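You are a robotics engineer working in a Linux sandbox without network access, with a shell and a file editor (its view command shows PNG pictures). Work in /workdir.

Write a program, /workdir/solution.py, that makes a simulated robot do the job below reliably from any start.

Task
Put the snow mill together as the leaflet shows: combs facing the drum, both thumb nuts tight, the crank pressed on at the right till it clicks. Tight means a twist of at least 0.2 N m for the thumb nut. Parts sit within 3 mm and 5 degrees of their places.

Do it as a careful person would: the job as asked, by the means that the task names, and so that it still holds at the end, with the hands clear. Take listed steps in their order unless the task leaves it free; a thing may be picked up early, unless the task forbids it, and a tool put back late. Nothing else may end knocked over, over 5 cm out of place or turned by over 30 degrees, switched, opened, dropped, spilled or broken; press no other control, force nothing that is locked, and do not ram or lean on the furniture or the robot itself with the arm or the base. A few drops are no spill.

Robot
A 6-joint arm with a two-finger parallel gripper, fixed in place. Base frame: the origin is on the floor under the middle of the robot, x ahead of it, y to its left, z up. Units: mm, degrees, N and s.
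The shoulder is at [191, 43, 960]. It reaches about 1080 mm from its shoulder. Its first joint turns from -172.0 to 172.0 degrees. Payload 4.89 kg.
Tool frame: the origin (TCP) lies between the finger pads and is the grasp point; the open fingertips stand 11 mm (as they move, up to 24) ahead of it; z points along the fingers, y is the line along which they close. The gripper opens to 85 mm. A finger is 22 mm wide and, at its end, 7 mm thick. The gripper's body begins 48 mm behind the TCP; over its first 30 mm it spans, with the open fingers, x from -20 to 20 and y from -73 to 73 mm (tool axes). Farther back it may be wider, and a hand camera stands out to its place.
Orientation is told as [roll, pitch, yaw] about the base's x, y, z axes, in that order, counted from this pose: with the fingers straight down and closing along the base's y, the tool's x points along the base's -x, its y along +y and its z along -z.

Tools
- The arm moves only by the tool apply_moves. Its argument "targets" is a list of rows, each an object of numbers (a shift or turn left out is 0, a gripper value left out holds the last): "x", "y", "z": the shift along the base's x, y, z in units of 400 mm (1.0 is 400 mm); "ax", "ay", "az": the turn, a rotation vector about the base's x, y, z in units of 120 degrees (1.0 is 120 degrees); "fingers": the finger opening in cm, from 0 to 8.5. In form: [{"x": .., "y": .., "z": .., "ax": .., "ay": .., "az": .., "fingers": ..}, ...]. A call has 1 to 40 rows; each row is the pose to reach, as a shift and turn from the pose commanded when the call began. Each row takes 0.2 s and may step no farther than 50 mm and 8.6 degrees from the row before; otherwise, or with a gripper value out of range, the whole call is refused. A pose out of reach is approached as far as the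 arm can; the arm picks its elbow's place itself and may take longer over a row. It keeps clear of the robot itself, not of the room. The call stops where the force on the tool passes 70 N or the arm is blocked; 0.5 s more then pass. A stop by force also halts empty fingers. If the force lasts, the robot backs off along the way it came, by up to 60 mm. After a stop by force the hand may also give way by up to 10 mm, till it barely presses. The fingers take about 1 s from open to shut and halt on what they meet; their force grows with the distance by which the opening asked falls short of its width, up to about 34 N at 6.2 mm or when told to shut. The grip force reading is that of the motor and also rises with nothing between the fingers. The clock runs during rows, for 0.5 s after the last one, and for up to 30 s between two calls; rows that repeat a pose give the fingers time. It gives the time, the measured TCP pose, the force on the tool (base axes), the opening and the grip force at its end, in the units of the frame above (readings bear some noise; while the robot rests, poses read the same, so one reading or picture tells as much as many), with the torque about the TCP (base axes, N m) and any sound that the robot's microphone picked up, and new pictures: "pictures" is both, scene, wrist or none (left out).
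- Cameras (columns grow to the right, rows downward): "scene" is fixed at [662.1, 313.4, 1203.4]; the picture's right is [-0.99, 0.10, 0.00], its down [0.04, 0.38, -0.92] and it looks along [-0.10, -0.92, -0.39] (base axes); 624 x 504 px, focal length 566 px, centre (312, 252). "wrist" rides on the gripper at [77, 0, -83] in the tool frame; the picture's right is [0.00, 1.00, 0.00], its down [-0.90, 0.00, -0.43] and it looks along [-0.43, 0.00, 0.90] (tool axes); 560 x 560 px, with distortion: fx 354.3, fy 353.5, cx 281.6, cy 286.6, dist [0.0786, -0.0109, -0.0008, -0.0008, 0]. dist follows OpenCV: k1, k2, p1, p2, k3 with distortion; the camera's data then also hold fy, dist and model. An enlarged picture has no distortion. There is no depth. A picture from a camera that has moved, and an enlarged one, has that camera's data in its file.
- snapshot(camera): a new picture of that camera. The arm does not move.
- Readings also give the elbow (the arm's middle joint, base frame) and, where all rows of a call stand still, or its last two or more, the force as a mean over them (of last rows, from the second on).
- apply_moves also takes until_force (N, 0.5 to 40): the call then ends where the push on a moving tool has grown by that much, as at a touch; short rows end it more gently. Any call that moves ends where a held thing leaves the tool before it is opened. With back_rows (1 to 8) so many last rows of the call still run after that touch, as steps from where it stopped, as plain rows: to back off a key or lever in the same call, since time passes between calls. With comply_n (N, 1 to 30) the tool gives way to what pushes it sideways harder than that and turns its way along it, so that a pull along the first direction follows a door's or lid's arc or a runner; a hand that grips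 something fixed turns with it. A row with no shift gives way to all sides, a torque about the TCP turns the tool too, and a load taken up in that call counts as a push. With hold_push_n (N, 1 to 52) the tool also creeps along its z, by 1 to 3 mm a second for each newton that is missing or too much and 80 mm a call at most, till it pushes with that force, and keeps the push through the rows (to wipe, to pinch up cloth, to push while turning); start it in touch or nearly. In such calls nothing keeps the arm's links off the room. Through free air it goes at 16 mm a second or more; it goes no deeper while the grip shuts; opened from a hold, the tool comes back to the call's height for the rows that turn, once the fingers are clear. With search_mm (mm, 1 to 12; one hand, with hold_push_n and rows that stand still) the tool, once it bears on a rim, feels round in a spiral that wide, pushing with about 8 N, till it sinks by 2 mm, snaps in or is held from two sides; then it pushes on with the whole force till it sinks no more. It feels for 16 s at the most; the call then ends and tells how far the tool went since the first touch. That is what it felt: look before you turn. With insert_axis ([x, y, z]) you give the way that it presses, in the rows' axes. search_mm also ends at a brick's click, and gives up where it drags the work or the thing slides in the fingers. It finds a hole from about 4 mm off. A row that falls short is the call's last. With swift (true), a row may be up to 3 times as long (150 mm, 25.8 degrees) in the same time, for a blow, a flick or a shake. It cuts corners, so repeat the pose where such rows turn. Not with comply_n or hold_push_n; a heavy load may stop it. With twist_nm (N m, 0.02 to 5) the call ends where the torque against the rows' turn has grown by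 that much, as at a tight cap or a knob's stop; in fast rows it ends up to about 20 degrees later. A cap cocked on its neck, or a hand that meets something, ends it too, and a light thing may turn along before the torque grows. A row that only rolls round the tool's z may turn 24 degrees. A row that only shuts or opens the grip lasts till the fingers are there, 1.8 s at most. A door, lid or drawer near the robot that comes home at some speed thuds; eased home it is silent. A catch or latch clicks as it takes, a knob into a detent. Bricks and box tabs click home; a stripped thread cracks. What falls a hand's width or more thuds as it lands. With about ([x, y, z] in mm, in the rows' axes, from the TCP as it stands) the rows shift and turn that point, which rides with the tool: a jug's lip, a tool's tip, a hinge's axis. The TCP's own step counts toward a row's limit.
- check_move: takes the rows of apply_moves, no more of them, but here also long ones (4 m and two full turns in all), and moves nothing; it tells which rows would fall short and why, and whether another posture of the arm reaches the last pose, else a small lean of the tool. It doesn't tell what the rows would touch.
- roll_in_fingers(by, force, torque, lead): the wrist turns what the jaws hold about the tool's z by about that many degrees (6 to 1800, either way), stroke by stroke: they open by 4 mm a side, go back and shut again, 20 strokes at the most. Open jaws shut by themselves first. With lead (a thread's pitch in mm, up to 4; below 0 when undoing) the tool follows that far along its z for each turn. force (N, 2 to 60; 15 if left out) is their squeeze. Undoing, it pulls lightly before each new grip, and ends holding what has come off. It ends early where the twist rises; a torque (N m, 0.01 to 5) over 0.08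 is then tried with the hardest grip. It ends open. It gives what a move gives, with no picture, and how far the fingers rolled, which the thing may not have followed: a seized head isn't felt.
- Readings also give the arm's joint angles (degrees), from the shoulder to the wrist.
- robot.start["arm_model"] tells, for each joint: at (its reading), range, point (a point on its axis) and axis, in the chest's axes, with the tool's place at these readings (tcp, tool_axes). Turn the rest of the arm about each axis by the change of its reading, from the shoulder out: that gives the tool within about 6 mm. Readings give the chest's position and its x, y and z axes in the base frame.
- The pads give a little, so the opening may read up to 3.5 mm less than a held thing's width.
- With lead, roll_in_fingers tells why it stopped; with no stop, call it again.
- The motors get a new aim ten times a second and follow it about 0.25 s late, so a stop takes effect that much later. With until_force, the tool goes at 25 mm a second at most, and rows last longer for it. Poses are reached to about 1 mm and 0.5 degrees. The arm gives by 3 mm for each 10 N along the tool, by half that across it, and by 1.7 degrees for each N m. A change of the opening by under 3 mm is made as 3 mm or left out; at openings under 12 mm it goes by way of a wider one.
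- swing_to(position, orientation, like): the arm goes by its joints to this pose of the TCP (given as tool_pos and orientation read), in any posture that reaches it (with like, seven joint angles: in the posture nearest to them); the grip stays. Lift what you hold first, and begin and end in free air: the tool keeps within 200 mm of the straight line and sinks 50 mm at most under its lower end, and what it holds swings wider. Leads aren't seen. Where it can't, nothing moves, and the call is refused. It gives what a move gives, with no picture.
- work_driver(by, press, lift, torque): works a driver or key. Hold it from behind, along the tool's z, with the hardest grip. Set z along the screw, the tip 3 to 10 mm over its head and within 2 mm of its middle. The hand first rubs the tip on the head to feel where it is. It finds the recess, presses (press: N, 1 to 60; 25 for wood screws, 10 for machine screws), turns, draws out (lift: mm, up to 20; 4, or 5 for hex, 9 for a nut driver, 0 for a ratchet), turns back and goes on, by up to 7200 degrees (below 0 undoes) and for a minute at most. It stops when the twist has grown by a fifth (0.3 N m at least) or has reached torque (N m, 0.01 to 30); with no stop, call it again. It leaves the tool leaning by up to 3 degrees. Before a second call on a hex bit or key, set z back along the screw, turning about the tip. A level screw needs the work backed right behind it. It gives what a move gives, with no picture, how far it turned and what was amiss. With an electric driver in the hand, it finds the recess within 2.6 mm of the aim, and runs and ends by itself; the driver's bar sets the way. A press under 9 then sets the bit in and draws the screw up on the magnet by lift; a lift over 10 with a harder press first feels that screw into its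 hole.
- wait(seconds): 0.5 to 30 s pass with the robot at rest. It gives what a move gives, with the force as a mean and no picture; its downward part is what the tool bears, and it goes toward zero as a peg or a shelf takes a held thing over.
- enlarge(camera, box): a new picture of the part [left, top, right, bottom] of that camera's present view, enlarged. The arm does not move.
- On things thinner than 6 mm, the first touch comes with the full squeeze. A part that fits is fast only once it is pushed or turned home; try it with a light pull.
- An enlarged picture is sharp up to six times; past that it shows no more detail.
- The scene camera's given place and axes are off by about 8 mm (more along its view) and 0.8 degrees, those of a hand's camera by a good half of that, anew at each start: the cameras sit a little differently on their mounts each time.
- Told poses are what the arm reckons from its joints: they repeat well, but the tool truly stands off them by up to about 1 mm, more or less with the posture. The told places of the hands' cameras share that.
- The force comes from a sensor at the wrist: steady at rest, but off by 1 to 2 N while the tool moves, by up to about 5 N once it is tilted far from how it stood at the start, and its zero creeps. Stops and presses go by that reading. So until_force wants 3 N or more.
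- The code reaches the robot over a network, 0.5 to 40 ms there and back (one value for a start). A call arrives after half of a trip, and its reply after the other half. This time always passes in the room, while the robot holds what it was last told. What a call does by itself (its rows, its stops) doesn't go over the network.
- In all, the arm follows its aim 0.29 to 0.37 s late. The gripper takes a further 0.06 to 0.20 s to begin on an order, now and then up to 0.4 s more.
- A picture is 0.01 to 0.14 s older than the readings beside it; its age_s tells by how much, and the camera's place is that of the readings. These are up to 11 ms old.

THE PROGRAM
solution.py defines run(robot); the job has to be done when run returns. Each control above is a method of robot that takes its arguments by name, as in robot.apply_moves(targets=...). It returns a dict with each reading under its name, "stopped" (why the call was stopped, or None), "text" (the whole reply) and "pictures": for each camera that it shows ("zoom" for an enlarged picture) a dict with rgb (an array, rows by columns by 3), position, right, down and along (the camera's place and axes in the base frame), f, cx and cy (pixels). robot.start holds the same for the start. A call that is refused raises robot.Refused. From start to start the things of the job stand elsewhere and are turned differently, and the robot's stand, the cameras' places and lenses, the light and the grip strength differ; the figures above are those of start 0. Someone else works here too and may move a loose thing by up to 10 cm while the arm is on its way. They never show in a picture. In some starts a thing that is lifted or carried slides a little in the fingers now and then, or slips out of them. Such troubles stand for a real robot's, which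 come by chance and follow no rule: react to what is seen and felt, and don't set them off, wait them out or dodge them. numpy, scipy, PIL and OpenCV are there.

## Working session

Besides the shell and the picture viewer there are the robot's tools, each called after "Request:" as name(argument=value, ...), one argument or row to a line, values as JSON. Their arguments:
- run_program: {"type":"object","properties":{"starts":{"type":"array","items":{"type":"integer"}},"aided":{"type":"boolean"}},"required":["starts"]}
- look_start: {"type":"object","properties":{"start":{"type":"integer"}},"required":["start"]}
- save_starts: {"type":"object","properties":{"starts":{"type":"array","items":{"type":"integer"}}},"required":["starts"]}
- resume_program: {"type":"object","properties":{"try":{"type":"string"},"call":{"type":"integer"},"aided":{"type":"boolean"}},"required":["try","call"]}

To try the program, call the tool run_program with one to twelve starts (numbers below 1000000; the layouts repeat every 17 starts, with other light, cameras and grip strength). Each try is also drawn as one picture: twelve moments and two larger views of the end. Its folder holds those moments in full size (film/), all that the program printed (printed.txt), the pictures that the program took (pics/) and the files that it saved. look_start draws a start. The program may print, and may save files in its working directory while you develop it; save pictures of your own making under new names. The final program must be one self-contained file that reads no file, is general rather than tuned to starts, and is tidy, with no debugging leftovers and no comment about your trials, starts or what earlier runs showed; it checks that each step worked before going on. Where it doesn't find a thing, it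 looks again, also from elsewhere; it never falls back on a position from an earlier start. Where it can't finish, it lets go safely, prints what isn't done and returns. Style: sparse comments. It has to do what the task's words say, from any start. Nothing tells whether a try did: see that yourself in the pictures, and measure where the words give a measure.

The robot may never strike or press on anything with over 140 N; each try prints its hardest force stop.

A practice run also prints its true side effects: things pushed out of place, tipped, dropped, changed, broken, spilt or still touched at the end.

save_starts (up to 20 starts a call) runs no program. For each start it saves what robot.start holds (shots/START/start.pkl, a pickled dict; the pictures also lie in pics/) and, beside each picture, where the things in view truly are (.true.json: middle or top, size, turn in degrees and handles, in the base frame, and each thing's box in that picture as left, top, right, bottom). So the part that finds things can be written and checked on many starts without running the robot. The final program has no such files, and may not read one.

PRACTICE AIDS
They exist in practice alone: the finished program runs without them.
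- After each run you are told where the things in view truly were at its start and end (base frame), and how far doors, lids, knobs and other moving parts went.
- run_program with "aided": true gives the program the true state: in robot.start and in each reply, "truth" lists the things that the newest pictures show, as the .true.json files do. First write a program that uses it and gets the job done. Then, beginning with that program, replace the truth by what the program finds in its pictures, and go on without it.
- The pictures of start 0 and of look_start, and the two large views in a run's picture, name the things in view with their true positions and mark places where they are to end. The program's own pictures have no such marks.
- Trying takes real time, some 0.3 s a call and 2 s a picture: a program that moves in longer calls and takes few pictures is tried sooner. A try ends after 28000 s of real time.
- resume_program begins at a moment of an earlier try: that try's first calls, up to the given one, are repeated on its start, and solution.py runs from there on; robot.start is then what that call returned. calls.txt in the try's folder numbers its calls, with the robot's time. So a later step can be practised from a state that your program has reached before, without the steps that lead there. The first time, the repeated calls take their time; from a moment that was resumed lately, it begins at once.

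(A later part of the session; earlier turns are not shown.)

```bash
cd /workdir; cat src/d_kinds.py src/e_bench.py
```

```text
# ---------------------------------------------------------------- parts and grasps

# hold: the part's pose in the tool frame
Grasp = collections.namedtuple("Grasp", "hold width cost")
ROUND = 45, 65, 90, 115, 135, 160, 180


def turns(step, axis="yaw"):
    return [pose(**{axis: angle}) for angle in range(0, 360, step)]


def pinch(at, width, depths, yaw=0.0, leans=(0, 12, 24, 36), cost=0.0, flipped=0.0):
    """Grasps from above that close along y turned by yaw, the fingertips so deep past the given point."""
    return [Grasp(inv(pose(*at, yaw + flip) @ pose(pitch=lean) @ DOWN @ pose(z=depth - fingertip(width))), width,
                  cost + extra + 1.5 * rank)
            for rank, depth in enumerate(depths) for flip, extra in ((0, 0), (180, flipped))
            for lean in sorted({*leans, *(-a for a in leans)})]


def resting(model, *attitudes):
    """The poses of a model that lies on the table at each (pitch, roll)."""
    poses = [pose(pitch=pitch, roll=roll) for pitch, roll in attitudes]
    return [raised(T, -carry(T, model.corners)[:, 2].min()) for T in poses]


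def top_and_bottom(height, leans):
    """Grasps that close on the top and the bottom of a part that lies on its side."""
    return [g._replace(hold=g.hold @ pose(roll=90)) for g in pinch((0, -height / 2, 0), height, [3], 0, leans, 10)]


def block_grasps(height):
    """Grasps that move a fallen bearing or keeper, or turn it over."""
    return (pinch((0, 0, height / 2), 19.2, [3, 0], 90, ROUND, 9) + pinch((0, 0, height / 2), 32, [3, 0], 0, ROUND, 9)
            + top_and_bottom(height, (0, 25, 65, 90)))


class Kind:
    """A sort of part. Twins are the turns that leave it the same, mimics those that nearly do.
    Fallen are the other ways it can lie, from the nearest to upright on, leaning those that need a prop.
    Its mark is the piece that tells it from look-alikes, by its colour or by its outline beside the body."""

    def __init__(self, name, model, count, grasps=(), twins=(np.eye(4),), mimics=(), period=360,
                 lying=np.eye(4), fallen=(), leaning=(), mark=None, body=None, colour=None, sure=0.4):
        self.name, self.model, self.count, self.grasps = name, model, count, grasps
        self.twins, self.mimics, self.period = twins, mimics, period
        self.lying, self.fallen, self.leaning = lying, fallen, leaning
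        self.mark, self.body, self.colour, self.sure = mark or model, body, colour, sure

    def marked(self, views, T, others):
        """1 if the pictures show the mark of such a part at this pose, down to 0.5 if they do not."""
        if self.colour:
            return np.interp(self.colour(*colours(views, self.mark, T, others)), (0.05, 0.3), (0.5, 1))
        if self.body:
            return np.interp(best_match(views, self.mark, T, T[None], [*others, (self.body, T)], 0.8)[1], (0.1, 0.3), (0.5, 1))
        return 1.0


class Part:
    def __init__(self, kind, T):
        self.kind, self.pose, self.seated = kind, T, False


HOPPERS = Kind("hopper", HOPPER, 1, pinch((0, 0, 40), 78, [8], 90) + pinch((0, 0, 40), 78, [8], cost=1),
               turns(180), period=180, sure=0.5)
LIDS = Kind("lid", LID, 1, [g for yaw in range(0, 90, 15) for g in pinch((0, 0, 22), 21.6, [6], yaw)],
            turns(90), period=90, mark=Model(LID.solids[2:]), colour=dark, sure=0.62)
DRAWERS = Kind("drawer", DRAWER, 1,
               pinch((0, -57.5, 33), 12, [12, 6], -90, flipped=20) + pinch((0, -63, 36), 12, [6], -90, cost=3, flipped=20)
               + [g for yaw in (90, 180, 270)
                  for g in pinch(carry(pose(yaw=yaw), (0, -42.6, 45)), 2.8, [9], yaw, (0, 15, 30), 15)],
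               mimics=turns(90)[1:], mark=Model(DRAWER.solids[1:]), body=Model(DRAWER.solids[:1]), sure=0.55)
SCREENS = Kind("screen", SCREEN, 1, pinch((0, -58.5, 13), 11.2, [8, 5], -90, flipped=20), mimics=turns(90)[1:],
               mark=Model(SCREEN.solids[2:]), colour=dark, sure=0.55)
RESTS = Kind("drum rest", REST, 1, twins=turns(180), period=180, sure=0.42)
DRUMS = Kind("drum", DRUM, 1, pinch((0, 0, 0), 71, [-5.7], 90, [0]), turns(12, "roll"), turns(180)[1:],
             lying=pose(z=17), leaning=[pose(z=40), pose(z=28, pitch=15), pose(z=28, pitch=-15)],
             mark=Model([rod(5, 59, 77, axis=0)]), colour=brassy, sure=0.3)
CRANKS = Kind("crank", CRANK, 1,
              pinch((12, 30.6, 0), 82.8, [4.5], 180, [0], flipped=20)
              + pinch((3.5, 0, 0), 22, [5], 180, (0, 10), 12) + pinch((19.6, 32, 0), 5, [5], 90, (0, 12), 12),
              lying=pose(0, 0, 10.6, 0, -2.35, -1.1), mark=Model(CRANK.solids[2:3]), colour=dark, sure=0.44)
COMBS = Kind("comb", COMB, 2,
             pinch((0, 0, 55), 4, [4, 1], 0, (0, 10, 20))
             + pinch((0, 10.5, 14), 46, [0], 90, (45, 65, 90, 115), 9) + pinch((0, 0, 25), 79, [4], 90, (45, 55, 85, 110), 9),
             mimics=turns(180)[1:], fallen=resting(COMB, (0, 90), (0, -110.6), (0, -90)),
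             leaning=resting(COMB, (0, 62), (0, 112), (0, -62)), sure=0.4)
NUTS = Kind("thumb nut", NUT, 2,
            pinch((0, 0, 15), 27.2, [4], 0, (0, 4, 8, 16, 30)) + pinch((0, 0, 12.4), 27.2, [4, -1], 0, ROUND, 9)
            + top_and_bottom(19, [0]),
            turns(15), period=8, fallen=[pose(z=12.6, roll=90), pose(z=19, roll=180)], colour=brassy, sure=0.58)
BEARINGS = Kind("bearing", BEARING, 2,
                pinch((0, 0, 9), 19.2, [4, 1], 90) + pinch((0, 0, 9), 32, [4, 1], cost=5) + block_grasps(16),
                turns(180), period=180, fallen=resting(BEARING, (90, 0), (0, 90), (0, 180)), colour=brassy, sure=0.42)
KEEPERS = Kind("keeper", KEEPER, 2,
               pinch((0, 0, 15), 19.2, [1, 0], 90) + pinch((0, 0, 15), 32, [4], cost=5) + block_grasps(19.4),
               turns(180), period=180, fallen=resting(KEEPER, (90, 0), (0, 90), (0, 180)), colour=dark, sure=0.38)
KINDS = HOPPERS, LIDS, DRAWERS, SCREENS, RESTS, DRUMS, CRANKS, COMBS, NUTS, BEARINGS, KEEPERS


# ---------------------------------------------------------------- the bench

class Bench:
    """What stands where, and how to move and look around without touching it."""

    def __init__(self, robot):
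        self.robot, self.arm = robot, Arm(robot)
        self.kin = self.arm.kin
        self.mill = self.leaflet = self.ground = self.held = self.hold = None
        self.parts = []

    def things(self, without=()):
        fixed = [(MILL, self.mill), (LEAFLET, self.leaflet)]
        loose = [(p.kind.model, p.pose) for p in self.parts if p is not self.held and p not in without]
        return [(model, T) for model, T in fixed + loose if T is not None]

    def table(self):
        return TABLE if self.mill is None else self.mill[2, 3]

    def load(self):
        return [(self.held.kind.model, self.hold)] if self.held else []

    def room(self, tool, width, things, load=(), limit=12.0):
        """The least room around the hand, its load and the arm's links."""
        balls, least = self.kin.links(tool), limit
        for model, T in [(gripper(width), tool)] + [(model, tool @ hold) for model, hold in load]:
            for other, O in things:
                least = clearance(model, T, other, O, least)
        for other, O in things:
            least = other.nearness(carry(inv(O), balls), least + 50) - 50
        return min(least, balls[:, 2].min() - self.table() - 50)

    def height(self, tool, width, load=()):
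        """How far the hand and its load are over the table."""
        return min(carry(tool @ hold, model.corners)[:, 2].min()
                   for model, hold in [(gripper(width), np.eye(4)), *load]) - self.table()

    def harm(self, tools):
        """How bad it would be if the load fell from each of these poses: from high up, or onto or beside something."""
        model = self.held.kind.model
        points = np.array([carry(T @ self.hold, model.frame[::1 + len(model.frame) // 60]) for T in tools])
        harm = 1 + ((points[..., 2].min(1) - self.table()) / 55) ** 2
        for other, O in self.things():
            local = carry(inv(O), points * [1, 1, 0] + [0, 0, O[2, 3]])
            distance = np.linalg.norm(local - np.clip(local, other.low, other.high), axis=2).min(1)
            harm += np.interp(distance, *(((0, 60), (8, 0)) if other is MILL else ((0, 25), (5, 0))))
        inside = [cv2.pointPolygonTest(self.ground, p[:2], True) for p in carry(inv(self.mill), points.mean(1))]
        return harm + np.interp(inside, (-30, 50), (5, 0))

    def low_way(self, start, goal, clear):
        """The stops of the least harmful way for a load over a lattice, or None. clear(A, B) tells if a leg is free."""
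        a, b = self.kin.split(start), self.kin.split(goal)
        ahead, (low, high) = (b - a)[:3] * [1, 1, 0], sorted((a[2], b[2]))
        count, across = int(np.linalg.norm(ahead) // 45) + 1, 45 * unit(cross(ahead, [0, 0, 1]))
        levels = {*(low + np.array([0, 15, 35])), *np.arange(low + 60, high - 10, 30), *(high + np.array([0, 12, 30]))}
        stops = [start, goal]
        for share in np.arange(-2, count + 3) / count:
            middle = self.kin.join(np.r_[a[:3] + share * ahead, (a + np.clip(share, 0, 1) * (b - a))[3:]])
            stops += [shifted(middle, side * across + [0, 0, z - a[2]]) for side in range(-4, 5) for z in levels]
        places, harm = np.array(stops)[:, :3, 3], self.harm(stops)
        lengths = cdist(places, places)
        costs = csr_matrix((lengths + 1) * (harm + harm[:, None]) * (lengths < 80))
        free = functools.lru_cache(None)(lambda j, k: clear(stops[j], stops[k]))
        for _ in range(300):
            before, chain = csgraph.dijkstra(costs, indices=1, return_predecessors=True)[1], [0]
            while chain[-1] > 1 or len(chain) == 1:
                chain.append(before[chain[-1]])
            if chain[-1] != 1:
                break
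            blocked = [k for k in chain[1:-1] if not free(k, k)]
            legs = [] if blocked else [(j, k) for j, k in zip(chain, chain[1:]) if not free(j, k)]
            if not blocked and not legs:
                return [self.kin.nearest(stops[k]) for k in chain[1:-1]]
            costs.data[np.isin(costs.indices, blocked)] = np.inf
            for j, k in legs:
                costs[j, k] = costs[k, j] = np.inf
        return None

    def routes(self, goal):
        """Ways to the goal, low, straight, over the top or round about, those that keep well clear of everything first."""
        def room(T):
            return min(self.room(T, self.arm.width, things, load), self.height(T, self.arm.width, load))

        def leg(A, B):
            return [self.kin.nearest(T) for T in self.kin.line(A, B, 13, 5)]

        def spare(poses, enough):
            """The least room on the way. Right over either end it need not be more than at that end."""
            least = 12.0
            for T in poses:
                free = room(T) if self.kin.reaches(T, 0) else 0
                if not any(free > own - 1 and np.hypot(*(T - E)[:2, 3]) < 10 and gap(T, E)[1] < 3 for E, own in ends):
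                    least = min(least, free)
                if least < enough:
                    break
            return least

        def detours():
            if load and np.hypot(*(goal - start)[:2, 3]) > 40:
                yield self.low_way(start, goal, lambda A, B: spare(leg(A, B), 11.9) > 11.9) or ()
            yield ()
            for rise in (0, 15, 30, 50, 80, 130, 190, 260):
                yield [shifted(T, [0, 0, max(start[2, 3], goal[2, 3]) + rise - T[2, 3]]) for T in (start, goal)]
            for shifts in np.random.default_rng(0).uniform((-140, -140, 0), (140, 140, 160), (150, 2, 3)):
                if max((least for least, _ in tight), default=0) < 2.5:
                    yield [self.kin.nearest(shifted(T, shift)) for T, shift in zip((start, goal), shifts)]

        start, things, load, tight = self.arm.tool, self.things(), self.load(), []
        ends, stride = [(T, room(T)) for T in (start, goal)], 2 if load else 3
        for between in detours():
            stops = [start, *between, goal]
            legs = [leg(A, B) for A, B in zip(stops, stops[1:]) if sum(gap(A, B)) > 0.5]
            path = [T for poses in legs for T in poses[:-1][stride - 1::stride] + poses[-1:]] or [goal]
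            least = spare(itertools.chain(*legs), 1.5)
            if least > 11.9:
                yield path
            elif least >= 1.5:
                tight.append((least, path))
        yield from (path for _, path in sorted(tight, key=lambda t: -t[0]))

    def travel(self, goal):
        for path in self.routes(goal):
            if self.arm.can_pass(path):
                return self.arm.go(*path, step=44)
        raise Failed("no clear way for the hand")

    def outlooks(self, point, distance, slant=0.0, roll=None):
        """Tool poses from which the hand camera sees this point, those nearest the slant and the wrist's roll first."""
        roll, options = self.kin.solve(self.arm.tool).roll if roll is None else roll, []
        for lean, yaw, share in itertools.product((25.5, 13, 0, -15), range(0, 360, 15), (1.0, 0.8)):
            turned = pose(yaw=yaw, pitch=lean) @ DOWN
            T = shifted(turned, point - carry(turned @ self.arm.mount, [0, 0, distance * share]))
            if self.kin.reaches(T, 6) and np.hypot(*(T[:3, 3] - self.kin.foot)[:2]) > 430:
                cost = abs(25.5 - lean - slant) * 6 + abs(self.kin.solve(T).roll - roll) * 0.3 + (1 - share) * 400
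                options.append((cost, T))
        things = self.things()
        for _, T in sorted(options, key=lambda o: o[0]):
            if self.room(T, self.arm.width, things, self.load(), 25) >= 25:
                yield T

    def look_at(self, point, reach, distance, slant=0.0, roll=None):
        """A picture of the table within reach of a point, or None if the arm cannot get one."""
        for T in itertools.islice(self.outlooks(point, distance, slant, roll), 4):
            try:
                self.travel(T)
            except Failed:
                continue
            return self.picture(point + reach * np.array([[1, 0, 0], [-1, 0, 0], [0, 1, 0], [0, -1, 0]])
                                @ pose(yaw=heading(T))[:3, :3].T)
        return None

    def picture(self, points=None):
        self.arm.rest()
        return self.arm.picture(points)

    def close_up(self, model, T, margin=10.0):
        return self.picture(carry(T, list(itertools.product(*zip(model.low - margin, model.high + margin)))))

    def in_sight(self, model, T, others, tool):
        """The length of a model's edges that the hand camera would see from this pose."""
        camera = tool @ self.arm.mount
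        index = model.showing(carry(inv(T), camera[:3, 3]))
        points = carry(T, model.points[index])
        local = carry(inv(camera), points)
        seen = np.abs(local[:, :2]).max(1) < 0.7 * local[:, 2]
        for other, O in [*others, (gripper(self.arm.width), tool)]:
            seen[seen] = ~other.hides(carry(inv(O), points[seen]), carry(inv(O), camera[:3, 3]), 0.2)
        return model.weights[index][seen].sum()

    def inspect(self, model, T, others, move=False):
        """A close picture of a placed model, from elsewhere if too little of it shows from here."""
        if move or self.in_sight(model, T, others, self.arm.tool) < 70:
            tools = [U for slant in (0, 35)
                     for U in itertools.islice(self.outlooks(carry(T, model.middle), 210, slant), 24)
                     if gap(U, self.arm.tool)[1] > 25]
            if tools:
                self.travel(max(tools, key=lambda U: self.in_sight(model, T, others, U)))
        return self.close_up(model, T)

    def scene(self):
        picture = self.robot.snapshot(camera="scene")["pictures"]["scene"]
        camera = pose(*picture["position"])
        camera[:3, :3] = np.c_[picture["right"], picture["down"], picture["along"]]
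        return View(picture, camera)

    def spot_mill(self, view):
        """The mill's rough pose from the teal patches of a picture, or None."""
        patches = cv2.morphologyEx(np.uint8(teal(view.rgb)), cv2.MORPH_OPEN, np.ones((5, 5)))
        _, _, stats, centres = cv2.connectedComponentsWithStats(patches)
        spots, found = [], [(0.45, None)]
        for area, centre in zip(stats[1:, 4], centres[1:]):
            ray = view.camera[:3, :3] @ np.r_[(centre - view.centre) / view.f, 1]
            depth = (TABLE + 65 - view.camera[2, 3]) / min(ray[2], -1e-3)
            spot = view.camera[:3, 3] + depth * ray
            if np.hypot(*spot[:2]) < 1150:
                spots.append((area * depth ** 2, *spot[:2]))
        for _, x, y in sorted(spots, reverse=True)[:2]:
            plan = TableMap([view], pose(x, y, TABLE), (-150, 150), (-150, 150))
            for T, flip in itertools.product(plan.find(MILL, np.eye(4), 180, 4), (0, 180)):
                T = T @ pose(yaw=flip)
                T = best_match([view], MILL, T, T @ grid((0, 6, 2), (1, 6, 2), (2, 8, 4), (5, 3, 1.5)), blur=1.5)[0]
                T, support = refine([view], MILL, T, [5, 5, 5, 0.1, 0.1, 3], reaches=(3, 2, 1))
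                facing = T[:2, 1] @ T[:2, 3] > 0
                found.append((support + 0.08 * facing, T))
        return max(found, key=lambda f: f[0])[1]

    def spot_leaflet(self, views):
        T, mill = self.mill @ pose(0, 185), [(MILL, self.mill)]
        outlines = [Outline(view, LEAFLET, T, hand=False, border=-5000) for view in views]
        for search, blur in ((grid((0, 200, 10), (1, 100, 6), (5, 12, 2)), 4), (grid((0, 10, 2), (1, 6, 1), (5, 2, 0.5)), 1)):
            T = (T @ search)[np.argmax(sum(o.match(T @ search, blur) for o in outlines))]
        self.leaflet = refine(views, LEAFLET, T, [4, 4, 1, 0.3, 0.1, 1], mill, (4, 2))[0]

    def find_mill(self):
        """Spots the mill with the room's camera or by looking round, and then from above."""
        while self.kin.solve(self.arm.tool).swing < MAST_SWING + 3:
            axis = pose(*self.kin.foot)
            self.arm.go(axis @ pose(yaw=4) @ inv(axis) @ self.arm.tool)
        points = (carry(pose(yaw=swing), [780, 0, TABLE]) for swing in (-45, -20, -70, 10, 45, 75))
        for view in itertools.chain([self.scene()], (self.look_at(point, 380, 520) for point in points)):
            self.mill = self.spot_mill(view) if view else None
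            if self.mill is not None:
                break
        else:
            raise Failed("the mill is not in sight")
        self.spot_leaflet([view])
        for slant in (0, 15, 25):
            near = self.look_at(carry(self.mill, [0, 0, 60]), 230, 330, slant)
            mill = self.spot_mill(near) if near else None
            if mill is not None:
                self.mill = mill
                return self.spot_leaflet([view, near])

    def calibrate(self):
        arm, views, pads = self.arm, [], []
        facing = self.kin.solve(shifted(DOWN, self.mill[:3, 3]))
        outline = carry(self.mill, list(itertools.product((-55, 55), (-75, 75), (70, 135))))
        for roll, height in ((150, 175), (100, 250), (45, 175), (-45, 175), (-80, 250), (-135, 175)):
            T = shifted(pose(yaw=facing.roll - roll) @ DOWN, carry(self.mill, [0, 0, height]))
            self.travel(self.kin.nearest(T))
            views.append(self.picture(outline))
        self.travel(self.kin.nearest(shifted(arm.tool, self.mill[:3, :3] @ [0, -130, 20])))
        for width in (24, 50, OPEN):
            arm.grip(width)
            tips = itertools.product((-14, 14), (-width / 2 - 12, width / 2 + 12), (-22, 26))
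            pads.append(self.picture(carry(arm.tool, list(tips))))
        mill, mount, support = calibration(views, pads, self.mill, arm.mount)
        print("CAL", untwist(mill), untwist(inv(MOUNT) @ mount), support)
        if support < 0.6:
            raise Failed("the pictures of the mill do not agree")
        self.mill, arm.mount = mill, mount

    def weigh(self, kind, T, views, others, reach=2.0):
        """The pose near T of a part that lies on the table, and how well the pictures bear it out."""
        search = grid((0, reach, 1), (1, reach, 1), (5, 2 + reach, 2))
        T, score = best_match(views, kind.model, T, around(kind.model, T, search), others, 0.8)
        if score < kind.sure / 2:
            return T, score / 2
        T = refine(views, kind.model, T, [1.5, 1.5, 0.3, 0.05, 0.05, 3], others, (1.5, 0.8, 0.4, 0.2))[0]
        return T, best_match(views, kind.model, T, T[None], others)[1]

    def review(self, views):
        """Forgets the loose parts that these pictures no longer show in their places."""
        for part in [p for p in self.parts if not p.seated]:
            model, others = part.kind.model, self.things([part])
            if sum(Outline(view, model, part.pose, others).weights.sum() for view in views) > 0.3 * model.weights.sum():
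                T, score = self.weigh(part.kind, part.pose, views, others)
                print("  review", part.kind.name, round(score, 2), untwist(inv(part.pose) @ T))
                part.pose = T
                if score < 0.85 * part.kind.sure:
                    self.parts.remove(part)

    def fits_in(self, kind, T):
        """Whether a part at this pose would be another one than those known."""
        middle = carry(T, kind.model.middle)
        if self.leaflet is not None and carry(inv(self.leaflet), middle)[1] > -8 and abs(carry(inv(self.leaflet), middle)[0]) < 230:
            return False
        return all(clearance(kind.model, T, other, O, 0) > (-1.5 if other is kind.model else -4)
                   and (other is not kind.model or np.linalg.norm(carry(O, other.middle) - middle) > 14)
                   for other, O in self.things())

    def candidates(self, kind, views, plan, lyings, batch=slice(24), askew=0, hints=()):
        """The places where these pictures may show a part, as (score, pose), the best first."""
        def weigh(T, reach=2.0):
            T, score = self.weigh(kind, T, views, known, reach)
            if score > kind.sure / 2:
                seen = sum(Outline(view, model, T, known).weights.sum() for view in views if view.shows(model, T))
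                score *= kind.marked(views, T, known)
                score *= min(1, seen / model.weights[model.showing(carry(inv(T), T[:3, 3] + [3, 2, 900]))].sum())
            return score, T

        def best_first(found):
            return sorted(found, key=lambda f: -f[0])

        model, known = kind.model, self.things()
        guesses = [T for lying in lyings
                   for T in plan.find(model, lying, kind.period if lying is kind.lying else 360, batch.stop)[batch]]
        if kind is DRUMS:
            guesses += [p.pose @ pose(z=33) @ flip for p in self.parts if p.kind is RESTS for flip in turns(180)]
        found = best_first(map(weigh, [*guesses, *hints]))
        found = best_first(found + [weigh(T @ mimic, 4) for _, T in found[:3] for mimic in kind.mimics if T[2, 2] > 0.9])
        if askew and found and model.radius < 30:
            x, y, _ = carry(found[0][1], model.middle)
            found = best_first(found + [weigh(placed(model, lying, x, y, self.table(), yaw), 4)
                                        for lying in lyings for yaw in range(0, 360, 15)])
        for _, T in found[:askew]:
            score, T = weigh(propped(views, model, T, known), 0)
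            if carry(T, model.corners)[:, 2].min() > self.table() - 2.5:
                found.append((0.88 * score, T))
        found = best_first(found)
        print("  search", kind.name, len(views), np.array([f[0] for f in found[:5]]), np.array([f[1][2, 2] for f in found[:5]]))
        print()
        return found

    def missing(self):
        return [kind for kind in KINDS if sum(p.kind is kind for p in self.parts) < kind.count]

    def search(self, views, xs, ys):
        """Adds the missing parts that these pictures show standing on a patch of the table."""
        plan = None
        for kind in self.missing():
            if plan is None or kind in (COMBS, NUTS):
                plan = TableMap(views, self.mill, xs, ys, self.things())
            for batch in (slice(24), slice(24, 160)):
                for score, T in self.candidates(kind, views, plan, [kind.lying], batch) if kind in self.missing() else ():
                    if score > kind.sure and kind in self.missing() and self.fits_in(kind, T):
                        self.parts.append(Part(kind, T))

    def hunt(self, views, xs, ys, checked):
        """Looks closely at each place of a patch where a missing part may lie, in any way, but those checked before."""
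        def bare(views, xs, ys):
            return TableMap(views, self.mill, xs, ys, [(TOWER if m is MILL else m, T) for m, T in self.things() if m is not REST])

        plan = bare(views, xs, ys)
        for kind in self.missing():
            lyings, looks = (kind.lying, *kind.fallen, *kind.leaning), 0
            for score, T in self.candidates(kind, views, plan, lyings, slice(40), 3):
                point = carry(T, kind.model.middle)
                if score < 0.5 * kind.sure or looks == 3 or kind not in self.missing():
                    break
                if self.fits_in(kind, T) and all(k is not kind or np.linalg.norm(point - at) > 35 for k, at in checked):
                    checked.append((kind, point))
                    looks, (x, y, _) = looks + 1, carry(inv(self.mill), point)
                    close = self.circle(point, kind.model.radius + 45)
                    near = bare(close, (x - 110, x + 110), (y - 110, y + 110))
                    for score, U in self.candidates(kind, close, near, lyings, slice(10), 5, [T]) if close else ():
                        there = np.linalg.norm(carry(U, kind.model.middle) - point) < 50
                        if score > 0.85 * kind.sure and there and self.fits_in(kind, U):
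                            self.parts.append(Part(kind, U))
                            break

    def circle(self, point, reach):
        """Close pictures of a point from above and from three sides."""
        return list(filter(None, (self.look_at(point, reach, 220, slant, roll)
                                  for slant, roll in ((0, None), (25, -110), (25, 0), (25, 110)))))

    def survey(self, fallen=False):
        """Looks over the table, from above and then from other sides, till all parts are found."""
        views, checked, patch = [], [], ((-450, 420), (-330, 230))
        for slant, shift in ((0, 0), (25, 50), (35, -50)):
            for x, y in ((0, -170), (-260, -170), (-260, 60), (0, 70), (240, 60), (240, -170)):
                views += filter(None, [self.look_at(carry(self.mill, [x + shift, y, 10]), 190, 340, slant)])
            self.spot_leaflet(views)
            self.review(views)
            if not fallen:
                self.search(views, *patch)
            if fallen or slant:
                self.hunt(views, *patch, checked)
            if not self.missing():
                return

    def find_again(self, point):
        """Looks what has changed around a point, and then, for what is missing, all over the table."""
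        views, checked, (x, y, _) = [], [], carry(inv(self.mill), point)
        for shots in (((0, 0, 0), (25, 0, -40)), ((0, 70, 30), (0, -70, 30))):
            for slant, dx, dy in shots:
                views += filter(None, [self.look_at(carry(self.mill, [x + dx, y + dy, 10]), 170, 300, slant)])
            self.review(views)
            self.hunt(views, (x - 190, x + 190), (y - 190, y + 190), checked)
            if not self.missing():
                return
        self.survey(True)
```

```bash
cd /workdir; cat src/f_hands.py
```

```text
# ---------------------------------------------------------------- picking and placing

HOVER = 72.0
LIFT = 42.0
STEEP = 58.0
AWKWARD = 15.0
TIPS = np.array([(x, y, fingertip(0) - z) for x, z in ((-11, 2.7), (-8.5, 0), (8.5, 0), (11, 2.7)) for y in (-6.6, 6.6)])

Plan = collections.namedtuple("Plan", "cost part grasp pick opening hold way")


class Handler(Bench):
    """Picks parts up and sets them down. A way is a list of part poses in the mill's frame."""

    def __init__(self, robot):
        super().__init__(robot)
        self.reserved, self.way_out, self.gripped = [], [], 0.0
        self.doubt, self.origin, self.misses = None, None, []

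    def rising(self, tool):
        return [tool] + [self.kin.nearest(raised(tool, rise)) for rise in (8, 18, 30, LIFT, HOVER)]

    def loose(self):
        return [p for p in self.parts if not p.seated and p.kind is not RESTS]

    def taking(self, part, grasp, things):
        """The easiest tool pose for this grasp, as (cost, pose, opening), or None."""
        misses = sum(missed is grasp for missed in self.misses)
        tools = [part.pose @ twin @ inv(grasp.hold) for twin in part.kind.twins if misses < 2]
        for tool in sorted((tool for tool in tools if tilt(tool) < STEEP), key=self.kin.effort):
            if not all(self.kin.reaches(raised(tool, rise)) for rise in (0, 18)) or self.height(tool, grasp.width) < 1.5:
                continue
            for cost, extra in ((0, 16), (2, 8)):
                opening = min(OPEN, grasp.width + extra)
                if all(self.room(T, opening, things, limit=4) > 3 - cost / 2
                       and clearance(gripper(opening), T, part.kind.model, part.pose, 2) > 0.7 for T in self.rising(tool)):
                    return self.kin.effort(tool) + cost + 3 * misses, tool, opening
        return None

    def sweep(self, way, hold):
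        tools = [self.mill @ T @ inv(hold) for T in way]
        return tools[:1] + self.kin.path(tools, 12)

    def passes(self, part, hold, width, way, without=(), margin=0.5):
        """Whether the hand can bring a part along its way and let go of it there."""
        tools = self.sweep(way, hold)
        if not all(self.kin.reaches(T) and self.height(T, width) > margin for T in tools):
            return False
        things = self.things([part, *without])
        loose = [(p.kind.model, p.pose) for p in self.loose() if p is not part and p not in without]
        return (all(self.room(T, width + 5, things, limit=1) > margin for T in self.rising(tools[-1]))
                and all(self.room(T, width, things, limit=1) > margin for T in tools[::-1])
                and all(self.room(T, width, loose, [(part.kind.model, hold)], 6) > 5 for T in tools))

    def plan(self, parts, ways, without=(), steep=STEEP, limit=np.inf):
        """The cheapest plan to bring one of these parts along one of the ways, the first preferred, or None."""
        options, takes, best = [], {}, None
        for part in parts:
            for grasp in part.kind.grasps:
                least = min(tilt(part.pose @ twin @ inv(grasp.hold)) for twin in part.kind.twins)
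                for (rank, way), twin in itertools.product(enumerate(ways), part.kind.twins if least < STEEP else ()):
                    end = self.mill @ way[-1] @ inv(grasp.hold @ twin)
                    if tilt(end) < steep and self.kin.reaches(end):
                        cost = grasp.cost + least / 6 + self.kin.effort(end) + rank / 12
                        options.append((cost, least, part, grasp, grasp.hold @ twin, way))
        for cost, least, part, grasp, hold, way in sorted(options, key=lambda o: o[0]):
            if cost >= limit:
                break
            key = id(part), id(grasp)
            if key not in takes:
                takes[key] = self.taking(part, grasp, self.things([part, *without]))
            if takes[key]:
                effort, pick, opening = takes[key]
                cost += effort - least / 6
                if cost < limit and self.passes(part, hold, grasp.width, way, without):
                    best, limit = Plan(cost, part, grasp, pick, opening, hold, way), cost - 0.3
        return best

    def lose(self, part, why):
        self.parts.remove(part)
        self.held, self.doubt = None, part.pose[:3, 3]
        raise Failed(f"the {part.kind.name} {why}")

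    def check_grip(self):
        if self.held and self.arm.width < self.gripped - min(3.5, self.gripped / 2):
            self.held.pose = self.arm.tool @ self.hold
            self.lose(self.held, "slipped out of the fingers")

    def locate(self, part):
        """Corrects a lying part's pose by a close picture."""
        model, others = part.kind.model, self.things([part])
        seen, unhidden = (self.in_sight(model, part.pose, things, self.arm.tool) for things in (others, []))
        view = self.inspect(model, part.pose, others, seen < 0.6 * unhidden and part.pose[2, 3] < self.table() + 50)
        T, score = self.weigh(part.kind, part.pose, [view], others, 4)
        print("  locate", part.kind.name, round(score, 2), untwist(inv(part.pose) @ T))
        if score < 0.9 * part.kind.sure:
            self.lose(part, "is no longer there")
        part.pose = T

    def pick(self, plan):
        """Looks once more, grips the part and lifts it."""
        arm, part = self.arm, plan.part
        grasp = inv(part.pose) @ plan.pick
        self.travel(self.rising(plan.pick)[-1])
        arm.grip(OPEN if self.room(arm.tool, OPEN, self.things(), limit=6) > 5 else plan.opening)
        self.locate(part)
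        tool = part.pose @ grasp
        if gap(tool, plan.pick)[0] > 4:
            raise Failed(f"the {part.kind.name} lies otherwise than thought")
        arm.grip(plan.opening)
        self.way_out = self.rising(tool)[2:]
        if gap(arm.tool, self.way_out[-1])[0] > 10:
            self.travel(self.way_out[-1])
        self.misses.append(plan.grasp)
        if not (arm.follow(self.way_out[-2::-1], 5, until_force=5) and self.straddle(tool)):
            self.lose(part, "is not where the fingers went for it")
        arm.grip(0)
        print("  grip", part.kind.name, arm.width, plan.grasp.width, arm.force)
        if not -min(4, plan.grasp.width / 2) < arm.width - plan.grasp.width < 2:
            arm.grip(plan.opening)
            self.lose(part, "was missed by the fingers")
        self.held, self.gripped, self.origin, self.misses = part, arm.width, inv(self.mill) @ part.pose, []
        self.hold = centred(inv(arm.tool) @ tool @ plan.hold, plan.hold)
        self.way_out = self.way_out[:1 if self.height(tool, OPEN, self.load()) > 12 and part.kind is DRUMS else 3]
        self.leave()
        self.check_grip()

    def straddle(self, tool):
        """Lowers the open fingers over the last stretch, edging sideways if one of them lands on the part."""
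        for side in (0, 0.8, -0.8):
            T = tool @ pose(y=side)
            self.arm.settle(raised(T, 18))
            if self.arm.feel(T, 5, 1.5):
                self.arm.settle(T)
                return True
            if gap(self.arm.tool, T)[0] < 2:
                return True
        return False

    def leave(self):
        """Takes the hand back out of a tight place."""
        way, self.way_out = self.way_out, []
        if way:
            self.arm.go(way[0], step=6)
            self.arm.go(*way[1:] or way, step=20)

    def regard(self):
        """Finds how the part sits in the fingers."""
        arm, model = self.arm, self.held.kind.model
        view, T = self.close_up(model, arm.tool @ self.hold), arm.tool @ self.hold
        self.check_grip()
        pads, found = arm.tool @ pose(z=fingertip(arm.width) - 5), [(0.85 * self.held.kind.sure, T)]
        swivel = 12 if self.held.kind is LIDS else 0
        search = pads @ grid((0, 8, 1), (2, 8, 1), (4, 14, 2), (5, swivel, 2)) @ inv(pads) @ T
        for guess, bonus in ((T, 1.12), (best_match([view], model, T, search, blur=0.7)[0], 1)):
            U = refine([view], model, guess, [1, 0.4, 0.7, 0.6, 2, 0.6], axes=pads)[0]
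            found.append((bonus * best_match([view], model, U, U[None], blur=0.4)[1], U))
        score, U = max(found, key=lambda f: f[0])
        print("  regard", np.array([f[0] for f in found]), untwist(inv(pads) @ U @ inv(T) @ pads), arm.force)
        self.hold = inv(arm.tool) @ U

    def mill_here(self):
        """The mill's pose as the camera sees it from where the hand stands."""
        view = self.picture(carry(self.mill, list(itertools.product((-55, 55), (-65, 65), (60, 125)))))
        others = self.things()[1:] + [(model, self.arm.tool @ hold) for model, hold in self.load()]
        T, support = refine([view], MILL, self.mill, [0.6, 0.6, 0.3, 0.05, 0.05, 0.15], others, (1.2, 0.7, 0.4, 0.2))
        print("  mill", untwist(inv(self.mill) @ T), round(support, 2))
        return T if support > 0.4 else self.mill

    def let_go(self, extra=6.0):
        self.check_grip()
        self.held.pose, self.held = self.arm.tool @ self.hold, None
        self.arm.grip(self.arm.width + extra)
        self.way_out = self.rising(self.arm.tool)[2:]
        self.leave()

    def spots(self, part, lying, keep_off=()):
        """Free places on the table for a part in this attitude, the roomy and the near ones first."""
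        model, things = part.kind.model, self.things([part]) + self.reserved + list(keep_off)
        now = carry(inv(self.mill), part.pose[:3, 3])[:2]
        places = [p for p in itertools.product(range(-400, 400, 20), range(-280, 200, 20))
                  if cv2.pointPolygonTest(self.ground, p, True) > min(model.radius - 25, 25)
                  and self.kin.solve(shifted(DOWN, carry(self.mill, [*p, 0]))).spare.min() > 50]
        taken = []
        for margin, (x, y) in itertools.product((45, 25, 12), sorted(places, key=lambda p: np.linalg.norm(p - now))):
            post = carry(self.mill, [[x, y, 5]])
            if (any(np.hypot(x - a, y - b) < 45 for a, b in taken)
                    or any(other.nearness(carry(inv(O), post), margin) < margin for other, O in things)):
                continue
            for yaw in range(0, 360, 30):
                T = placed(model, lying, x, y, 0, yaw)
                if all(clearance(model, self.mill @ T, *thing, margin) >= margin for thing in things):
                    taken.append((x, y))
                    yield T

    def set_down(self, spot):
        """Lowers the held part till the table bears it."""
        arm, part = self.arm, self.held
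        self.travel(self.kin.nearest(self.mill @ raised(spot, LIFT) @ inv(self.hold)))
        self.regard()
        tool, self.way_out = self.mill @ spot @ inv(self.hold), [arm.tool]
        if not arm.feel(raised(tool, 5), 5, 4):
            self.reserved.append((part.kind.model, self.mill @ spot))
            self.doubt = tool[:3, 3]
            raise Failed(f"something lies where the {part.kind.name} was to be put down")
        arm.feel(raised(tool, -1.5), 3, 0.7)
        self.let_go()
        part.pose = self.mill @ spot

    def put_back(self):
        """Sets the held part down anywhere."""
        part = self.held
        part.pose = self.arm.tool @ self.hold
        spots = [itertools.islice(self.spots(part, lying), 100) for lying in (part.kind.lying, *part.kind.fallen)]
        for spot in itertools.chain(spots[0], [self.origin], *spots[1:]):
            tool = self.mill @ spot @ inv(self.hold)
            spot = raised(spot, max(0.0, 1 - self.height(tool, self.arm.width)))
            if tilt(tool) < STEEP + 15 and self.passes(part, self.hold, self.arm.width, [raised(spot, 20), spot]):
                return self.set_down(spot)
        self.set_down(self.origin)

    def prepare(self, parts, ways, steep=STEEP, limit=np.inf, patience=2):
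        """A plan, after moving aside the loose parts that stand in its way, or None."""
        for _ in range(6):
            plan = self.plan(parts, ways, (), steep, limit)
            if plan or not patience:
                return plan
            plan = self.plan(parts, ways, self.loose(), steep, limit)
            if not plan:
                return None
            shapes = [(gripper(plan.opening), T) for T in self.rising(plan.pick)]
            for T in self.sweep(plan.way, plan.hold):
                shapes += [(gripper(plan.grasp.width + 5), T), (plan.part.kind.model, T @ plan.hold)]
            blocker = min((p for p in self.loose() if p is not plan.part),
                          key=lambda p: min(clearance(p.kind.model, p.pose, *shape, 60) for shape in shapes))
            if not self.park(blocker, self.spots(blocker, blocker.kind.lying, shapes), patience - 1):
                return None
        return None

    def park(self, part, spots, patience=1):
        """Moves a part to one of these places. Tells whether it could."""
        plan = self.prepare([part], [[raised(T, 20), T] for T in itertools.islice(spots, 36)], patience=patience)
        if plan:
            print("park", part.kind.name, untwist(plan.way[-1]).round(), round(plan.cost, 1))
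            self.pick(plan)
            self.set_down(plan.way[-1])
        return bool(plan)

    def regrasp(self, part, ways, steep, limit):
        """Lays a part so that it can be taken as its ways need, or so that it can be turned further upright.
        Tells whether it could."""
        def usable(*attitudes):
            return {k for k, grasp in enumerate(kind.grasps)
                    if any(tilt(T @ twin @ inv(grasp.hold)) < STEEP for T in attitudes for twin in kind.twins)}

        def handy(spot):
            trial = Part(kind, self.mill @ spot)
            if lying is kind.lying:
                return self.plan([trial], ways, self.loose(), steep, limit)
            return any(self.taking(trial, kind.grasps[k], self.things([part])) for k in onward)

        kind, attitudes = part.kind, (part.kind.lying, *part.kind.fallen)
        for lying in attitudes:
            if lying[2, 2] > part.pose[2, 2] - 0.5 and usable(lying) & usable(part.pose):
                onward = usable(lying) & usable(*(T for T in attitudes if T[2, 2] > lying[2, 2] + 0.5))
                if self.park(part, filter(handy, itertools.islice(self.spots(part, lying), 150))):
                    return True
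                if lying is kind.lying and part.pose[2, 2] < 0.7 and self.park(part, self.spots(part, lying)):
                    return True
        return False

    def pushes(self, part, home, point, direction, run_up):
        """The tool poses at the start and the end of each push with the shut fingertips that ends on a point
        of the part as it lies at home, the easiest first."""
        options, others = [], self.things([part])
        for side, lean, yaw in itertools.product(range(0, 360, 45), (0, 15, 25, 35, 45), range(0, 360, 90)):
            turned = pose(yaw=heading(self.mill) + side) @ pose(pitch=lean) @ pose(yaw=yaw - side) @ DOWN
            tips = carry(turned, TIPS)
            lead = tips[tips @ direction > (tips @ direction).max() - 0.5].mean(0)
            start, near, end = (shifted(turned, point - back * direction - lead) for back in (run_up, 3, 0))
            if self.kin.reaches(start) and self.kin.reaches(end) and (lean or not side):
                options.append((self.kin.effort(end), start, near, end))
        for _, start, near, end in sorted(options, key=lambda o: o[0]):
            if (self.room(end, 0, others, limit=3) > 2 and self.height(end, 0) > 3
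                    and self.room(near, 0, [(part.kind.model, home)], limit=3) > 1.5
                    and all(self.room(T, 0, self.things(), limit=3) > 2 for T in self.rising(start))):
                yield start, end

    def drag(self, part):
        """Draws a part out of a tight place under the shut fingertips. Tells whether it could."""
        def room(shift, limit):
            return min(clearance(model, shifted(part.pose, shift + [0, 0, 3]), *thing, limit) for thing in others)

        def roomy(shift):
            edge = cv2.pointPolygonTest(self.ground, carry(inv(self.mill), middle + shift)[:2], True)
            return min(room(shift, 60), edge + 40)

        arm, model, others = self.arm, part.kind.model, self.things([part])
        middle, steps, own = carry(part.pose, model.middle), np.linspace(0, 1, 9)[:, None], room(np.zeros(3), 4)
        shifts = [carry(T, [length, 0, 0]) for T in turns(15) for length in (40, 70)]
        shifts = [s for s in sorted(shifts, key=roomy, reverse=True) if all(room(d, 4) > own - 1 for d in steps * s)]
        corners = [carry(part.pose, solid.corners) for solid in model.solids]
        tops = [c[c[:, 2] > c[:, 2].max() - 1.5].mean(0) for c in corners]
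        for top in sorted(tops, key=lambda top: np.linalg.norm(top - middle - [0, 0, 30]))[:4]:
            for (start, end), shift in itertools.product(self.pushes(part, part.pose, top, DOWN[:3, 2], 15), shifts[:8]):
                line = [shifted(end, d) for d in steps * shift]
                if all(self.kin.reaches(T) and self.room(T, 0, others, limit=3) > 2 for T in line + self.rising(line[-1])):
                    print("drag", part.kind.name, carry(inv(self.mill), top), shift, round(tilt(end)))
                    arm.grip(0)
                    self.travel(start)
                    if not arm.feel(raised(end, -5), 4, 0.7) and arm.feel(shifted(arm.tool, shift), 12, 4):
                        part.pose = shifted(part.pose, shift)
                    self.way_out, self.doubt, self.misses = self.rising(arm.tool)[2:], part.pose[:3, 3], []
                    self.recover(False)
                    return True
        return False

    def arrange(self, kind, ways, steep):
        """A plan for a part of this kind, after whatever shifting of parts it takes to make one, if possible an easy one."""
        def at_hand():
            if not any(p.kind is kind for p in self.loose()):
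                self.arm.grip(OPEN)
                self.survey(True)
            return [p for p in self.loose() if p.kind is kind]

        for limit in (AWKWARD, np.inf):
            for _ in range(5):
                parts = at_hand()
                if not parts:
                    raise Stuck(f"the {kind.name} is not found")
                plan = self.prepare(parts, ways, steep, limit)
                if plan:
                    return plan
                if not (any(self.regrasp(part, ways, steep, limit) for part in parts)
                        or limit > AWKWARD and any(map(self.drag, parts))):
                    break
        self.doubt = parts[0].pose[:3, 3]
        raise Failed(f"no way to bring the {kind.name} to the mill")

    def fetch(self, kind, ways, steep=STEEP):
        """Brings a part of this kind to the start of one of the ways, and tells which."""
        if self.held and self.held.kind is not kind:
            self.recover(False)
        if not self.held:
            plan = self.arrange(kind, ways, steep)
            print("fetch", kind.name, round(plan.cost, 1), round(tilt(plan.pick)), plan.opening)
            self.pick(plan)
            ways = [plan.way]
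        for way in ways:
            if self.passes(self.held, self.hold, self.arm.width, way, margin=-1.5):
                self.travel(self.mill @ way[0] @ inv(self.hold))
                self.regard()
                if self.passes(self.held, self.hold, self.arm.width, way, margin=-1.5):
                    return way
        self.put_back()
        raise Failed(f"the {kind.name} has slid in the fingers")

    def recover(self, keep_hold):
        """Gets the hand clear and looks again where something is amiss."""
        self.leave()
        self.check_grip()
        if self.held and not (keep_hold and self.doubt is None):
            self.put_back()
        if self.doubt is not None:
            if self.height(self.arm.tool, self.arm.width) < HOVER:
                self.arm.go(*self.rising(self.arm.tool)[2:], step=20)
            self.arm.grip(OPEN)
            self.find_again(self.doubt)
            self.doubt = None


def centred(hold, planned):
    """A hold after the pads have squared the part up: only what lies in their plane is left of its offset."""
    return twist(untwist(hold @ inv(planned)) * [1, 0, 1, 0, 1, 0]) @ planned
```

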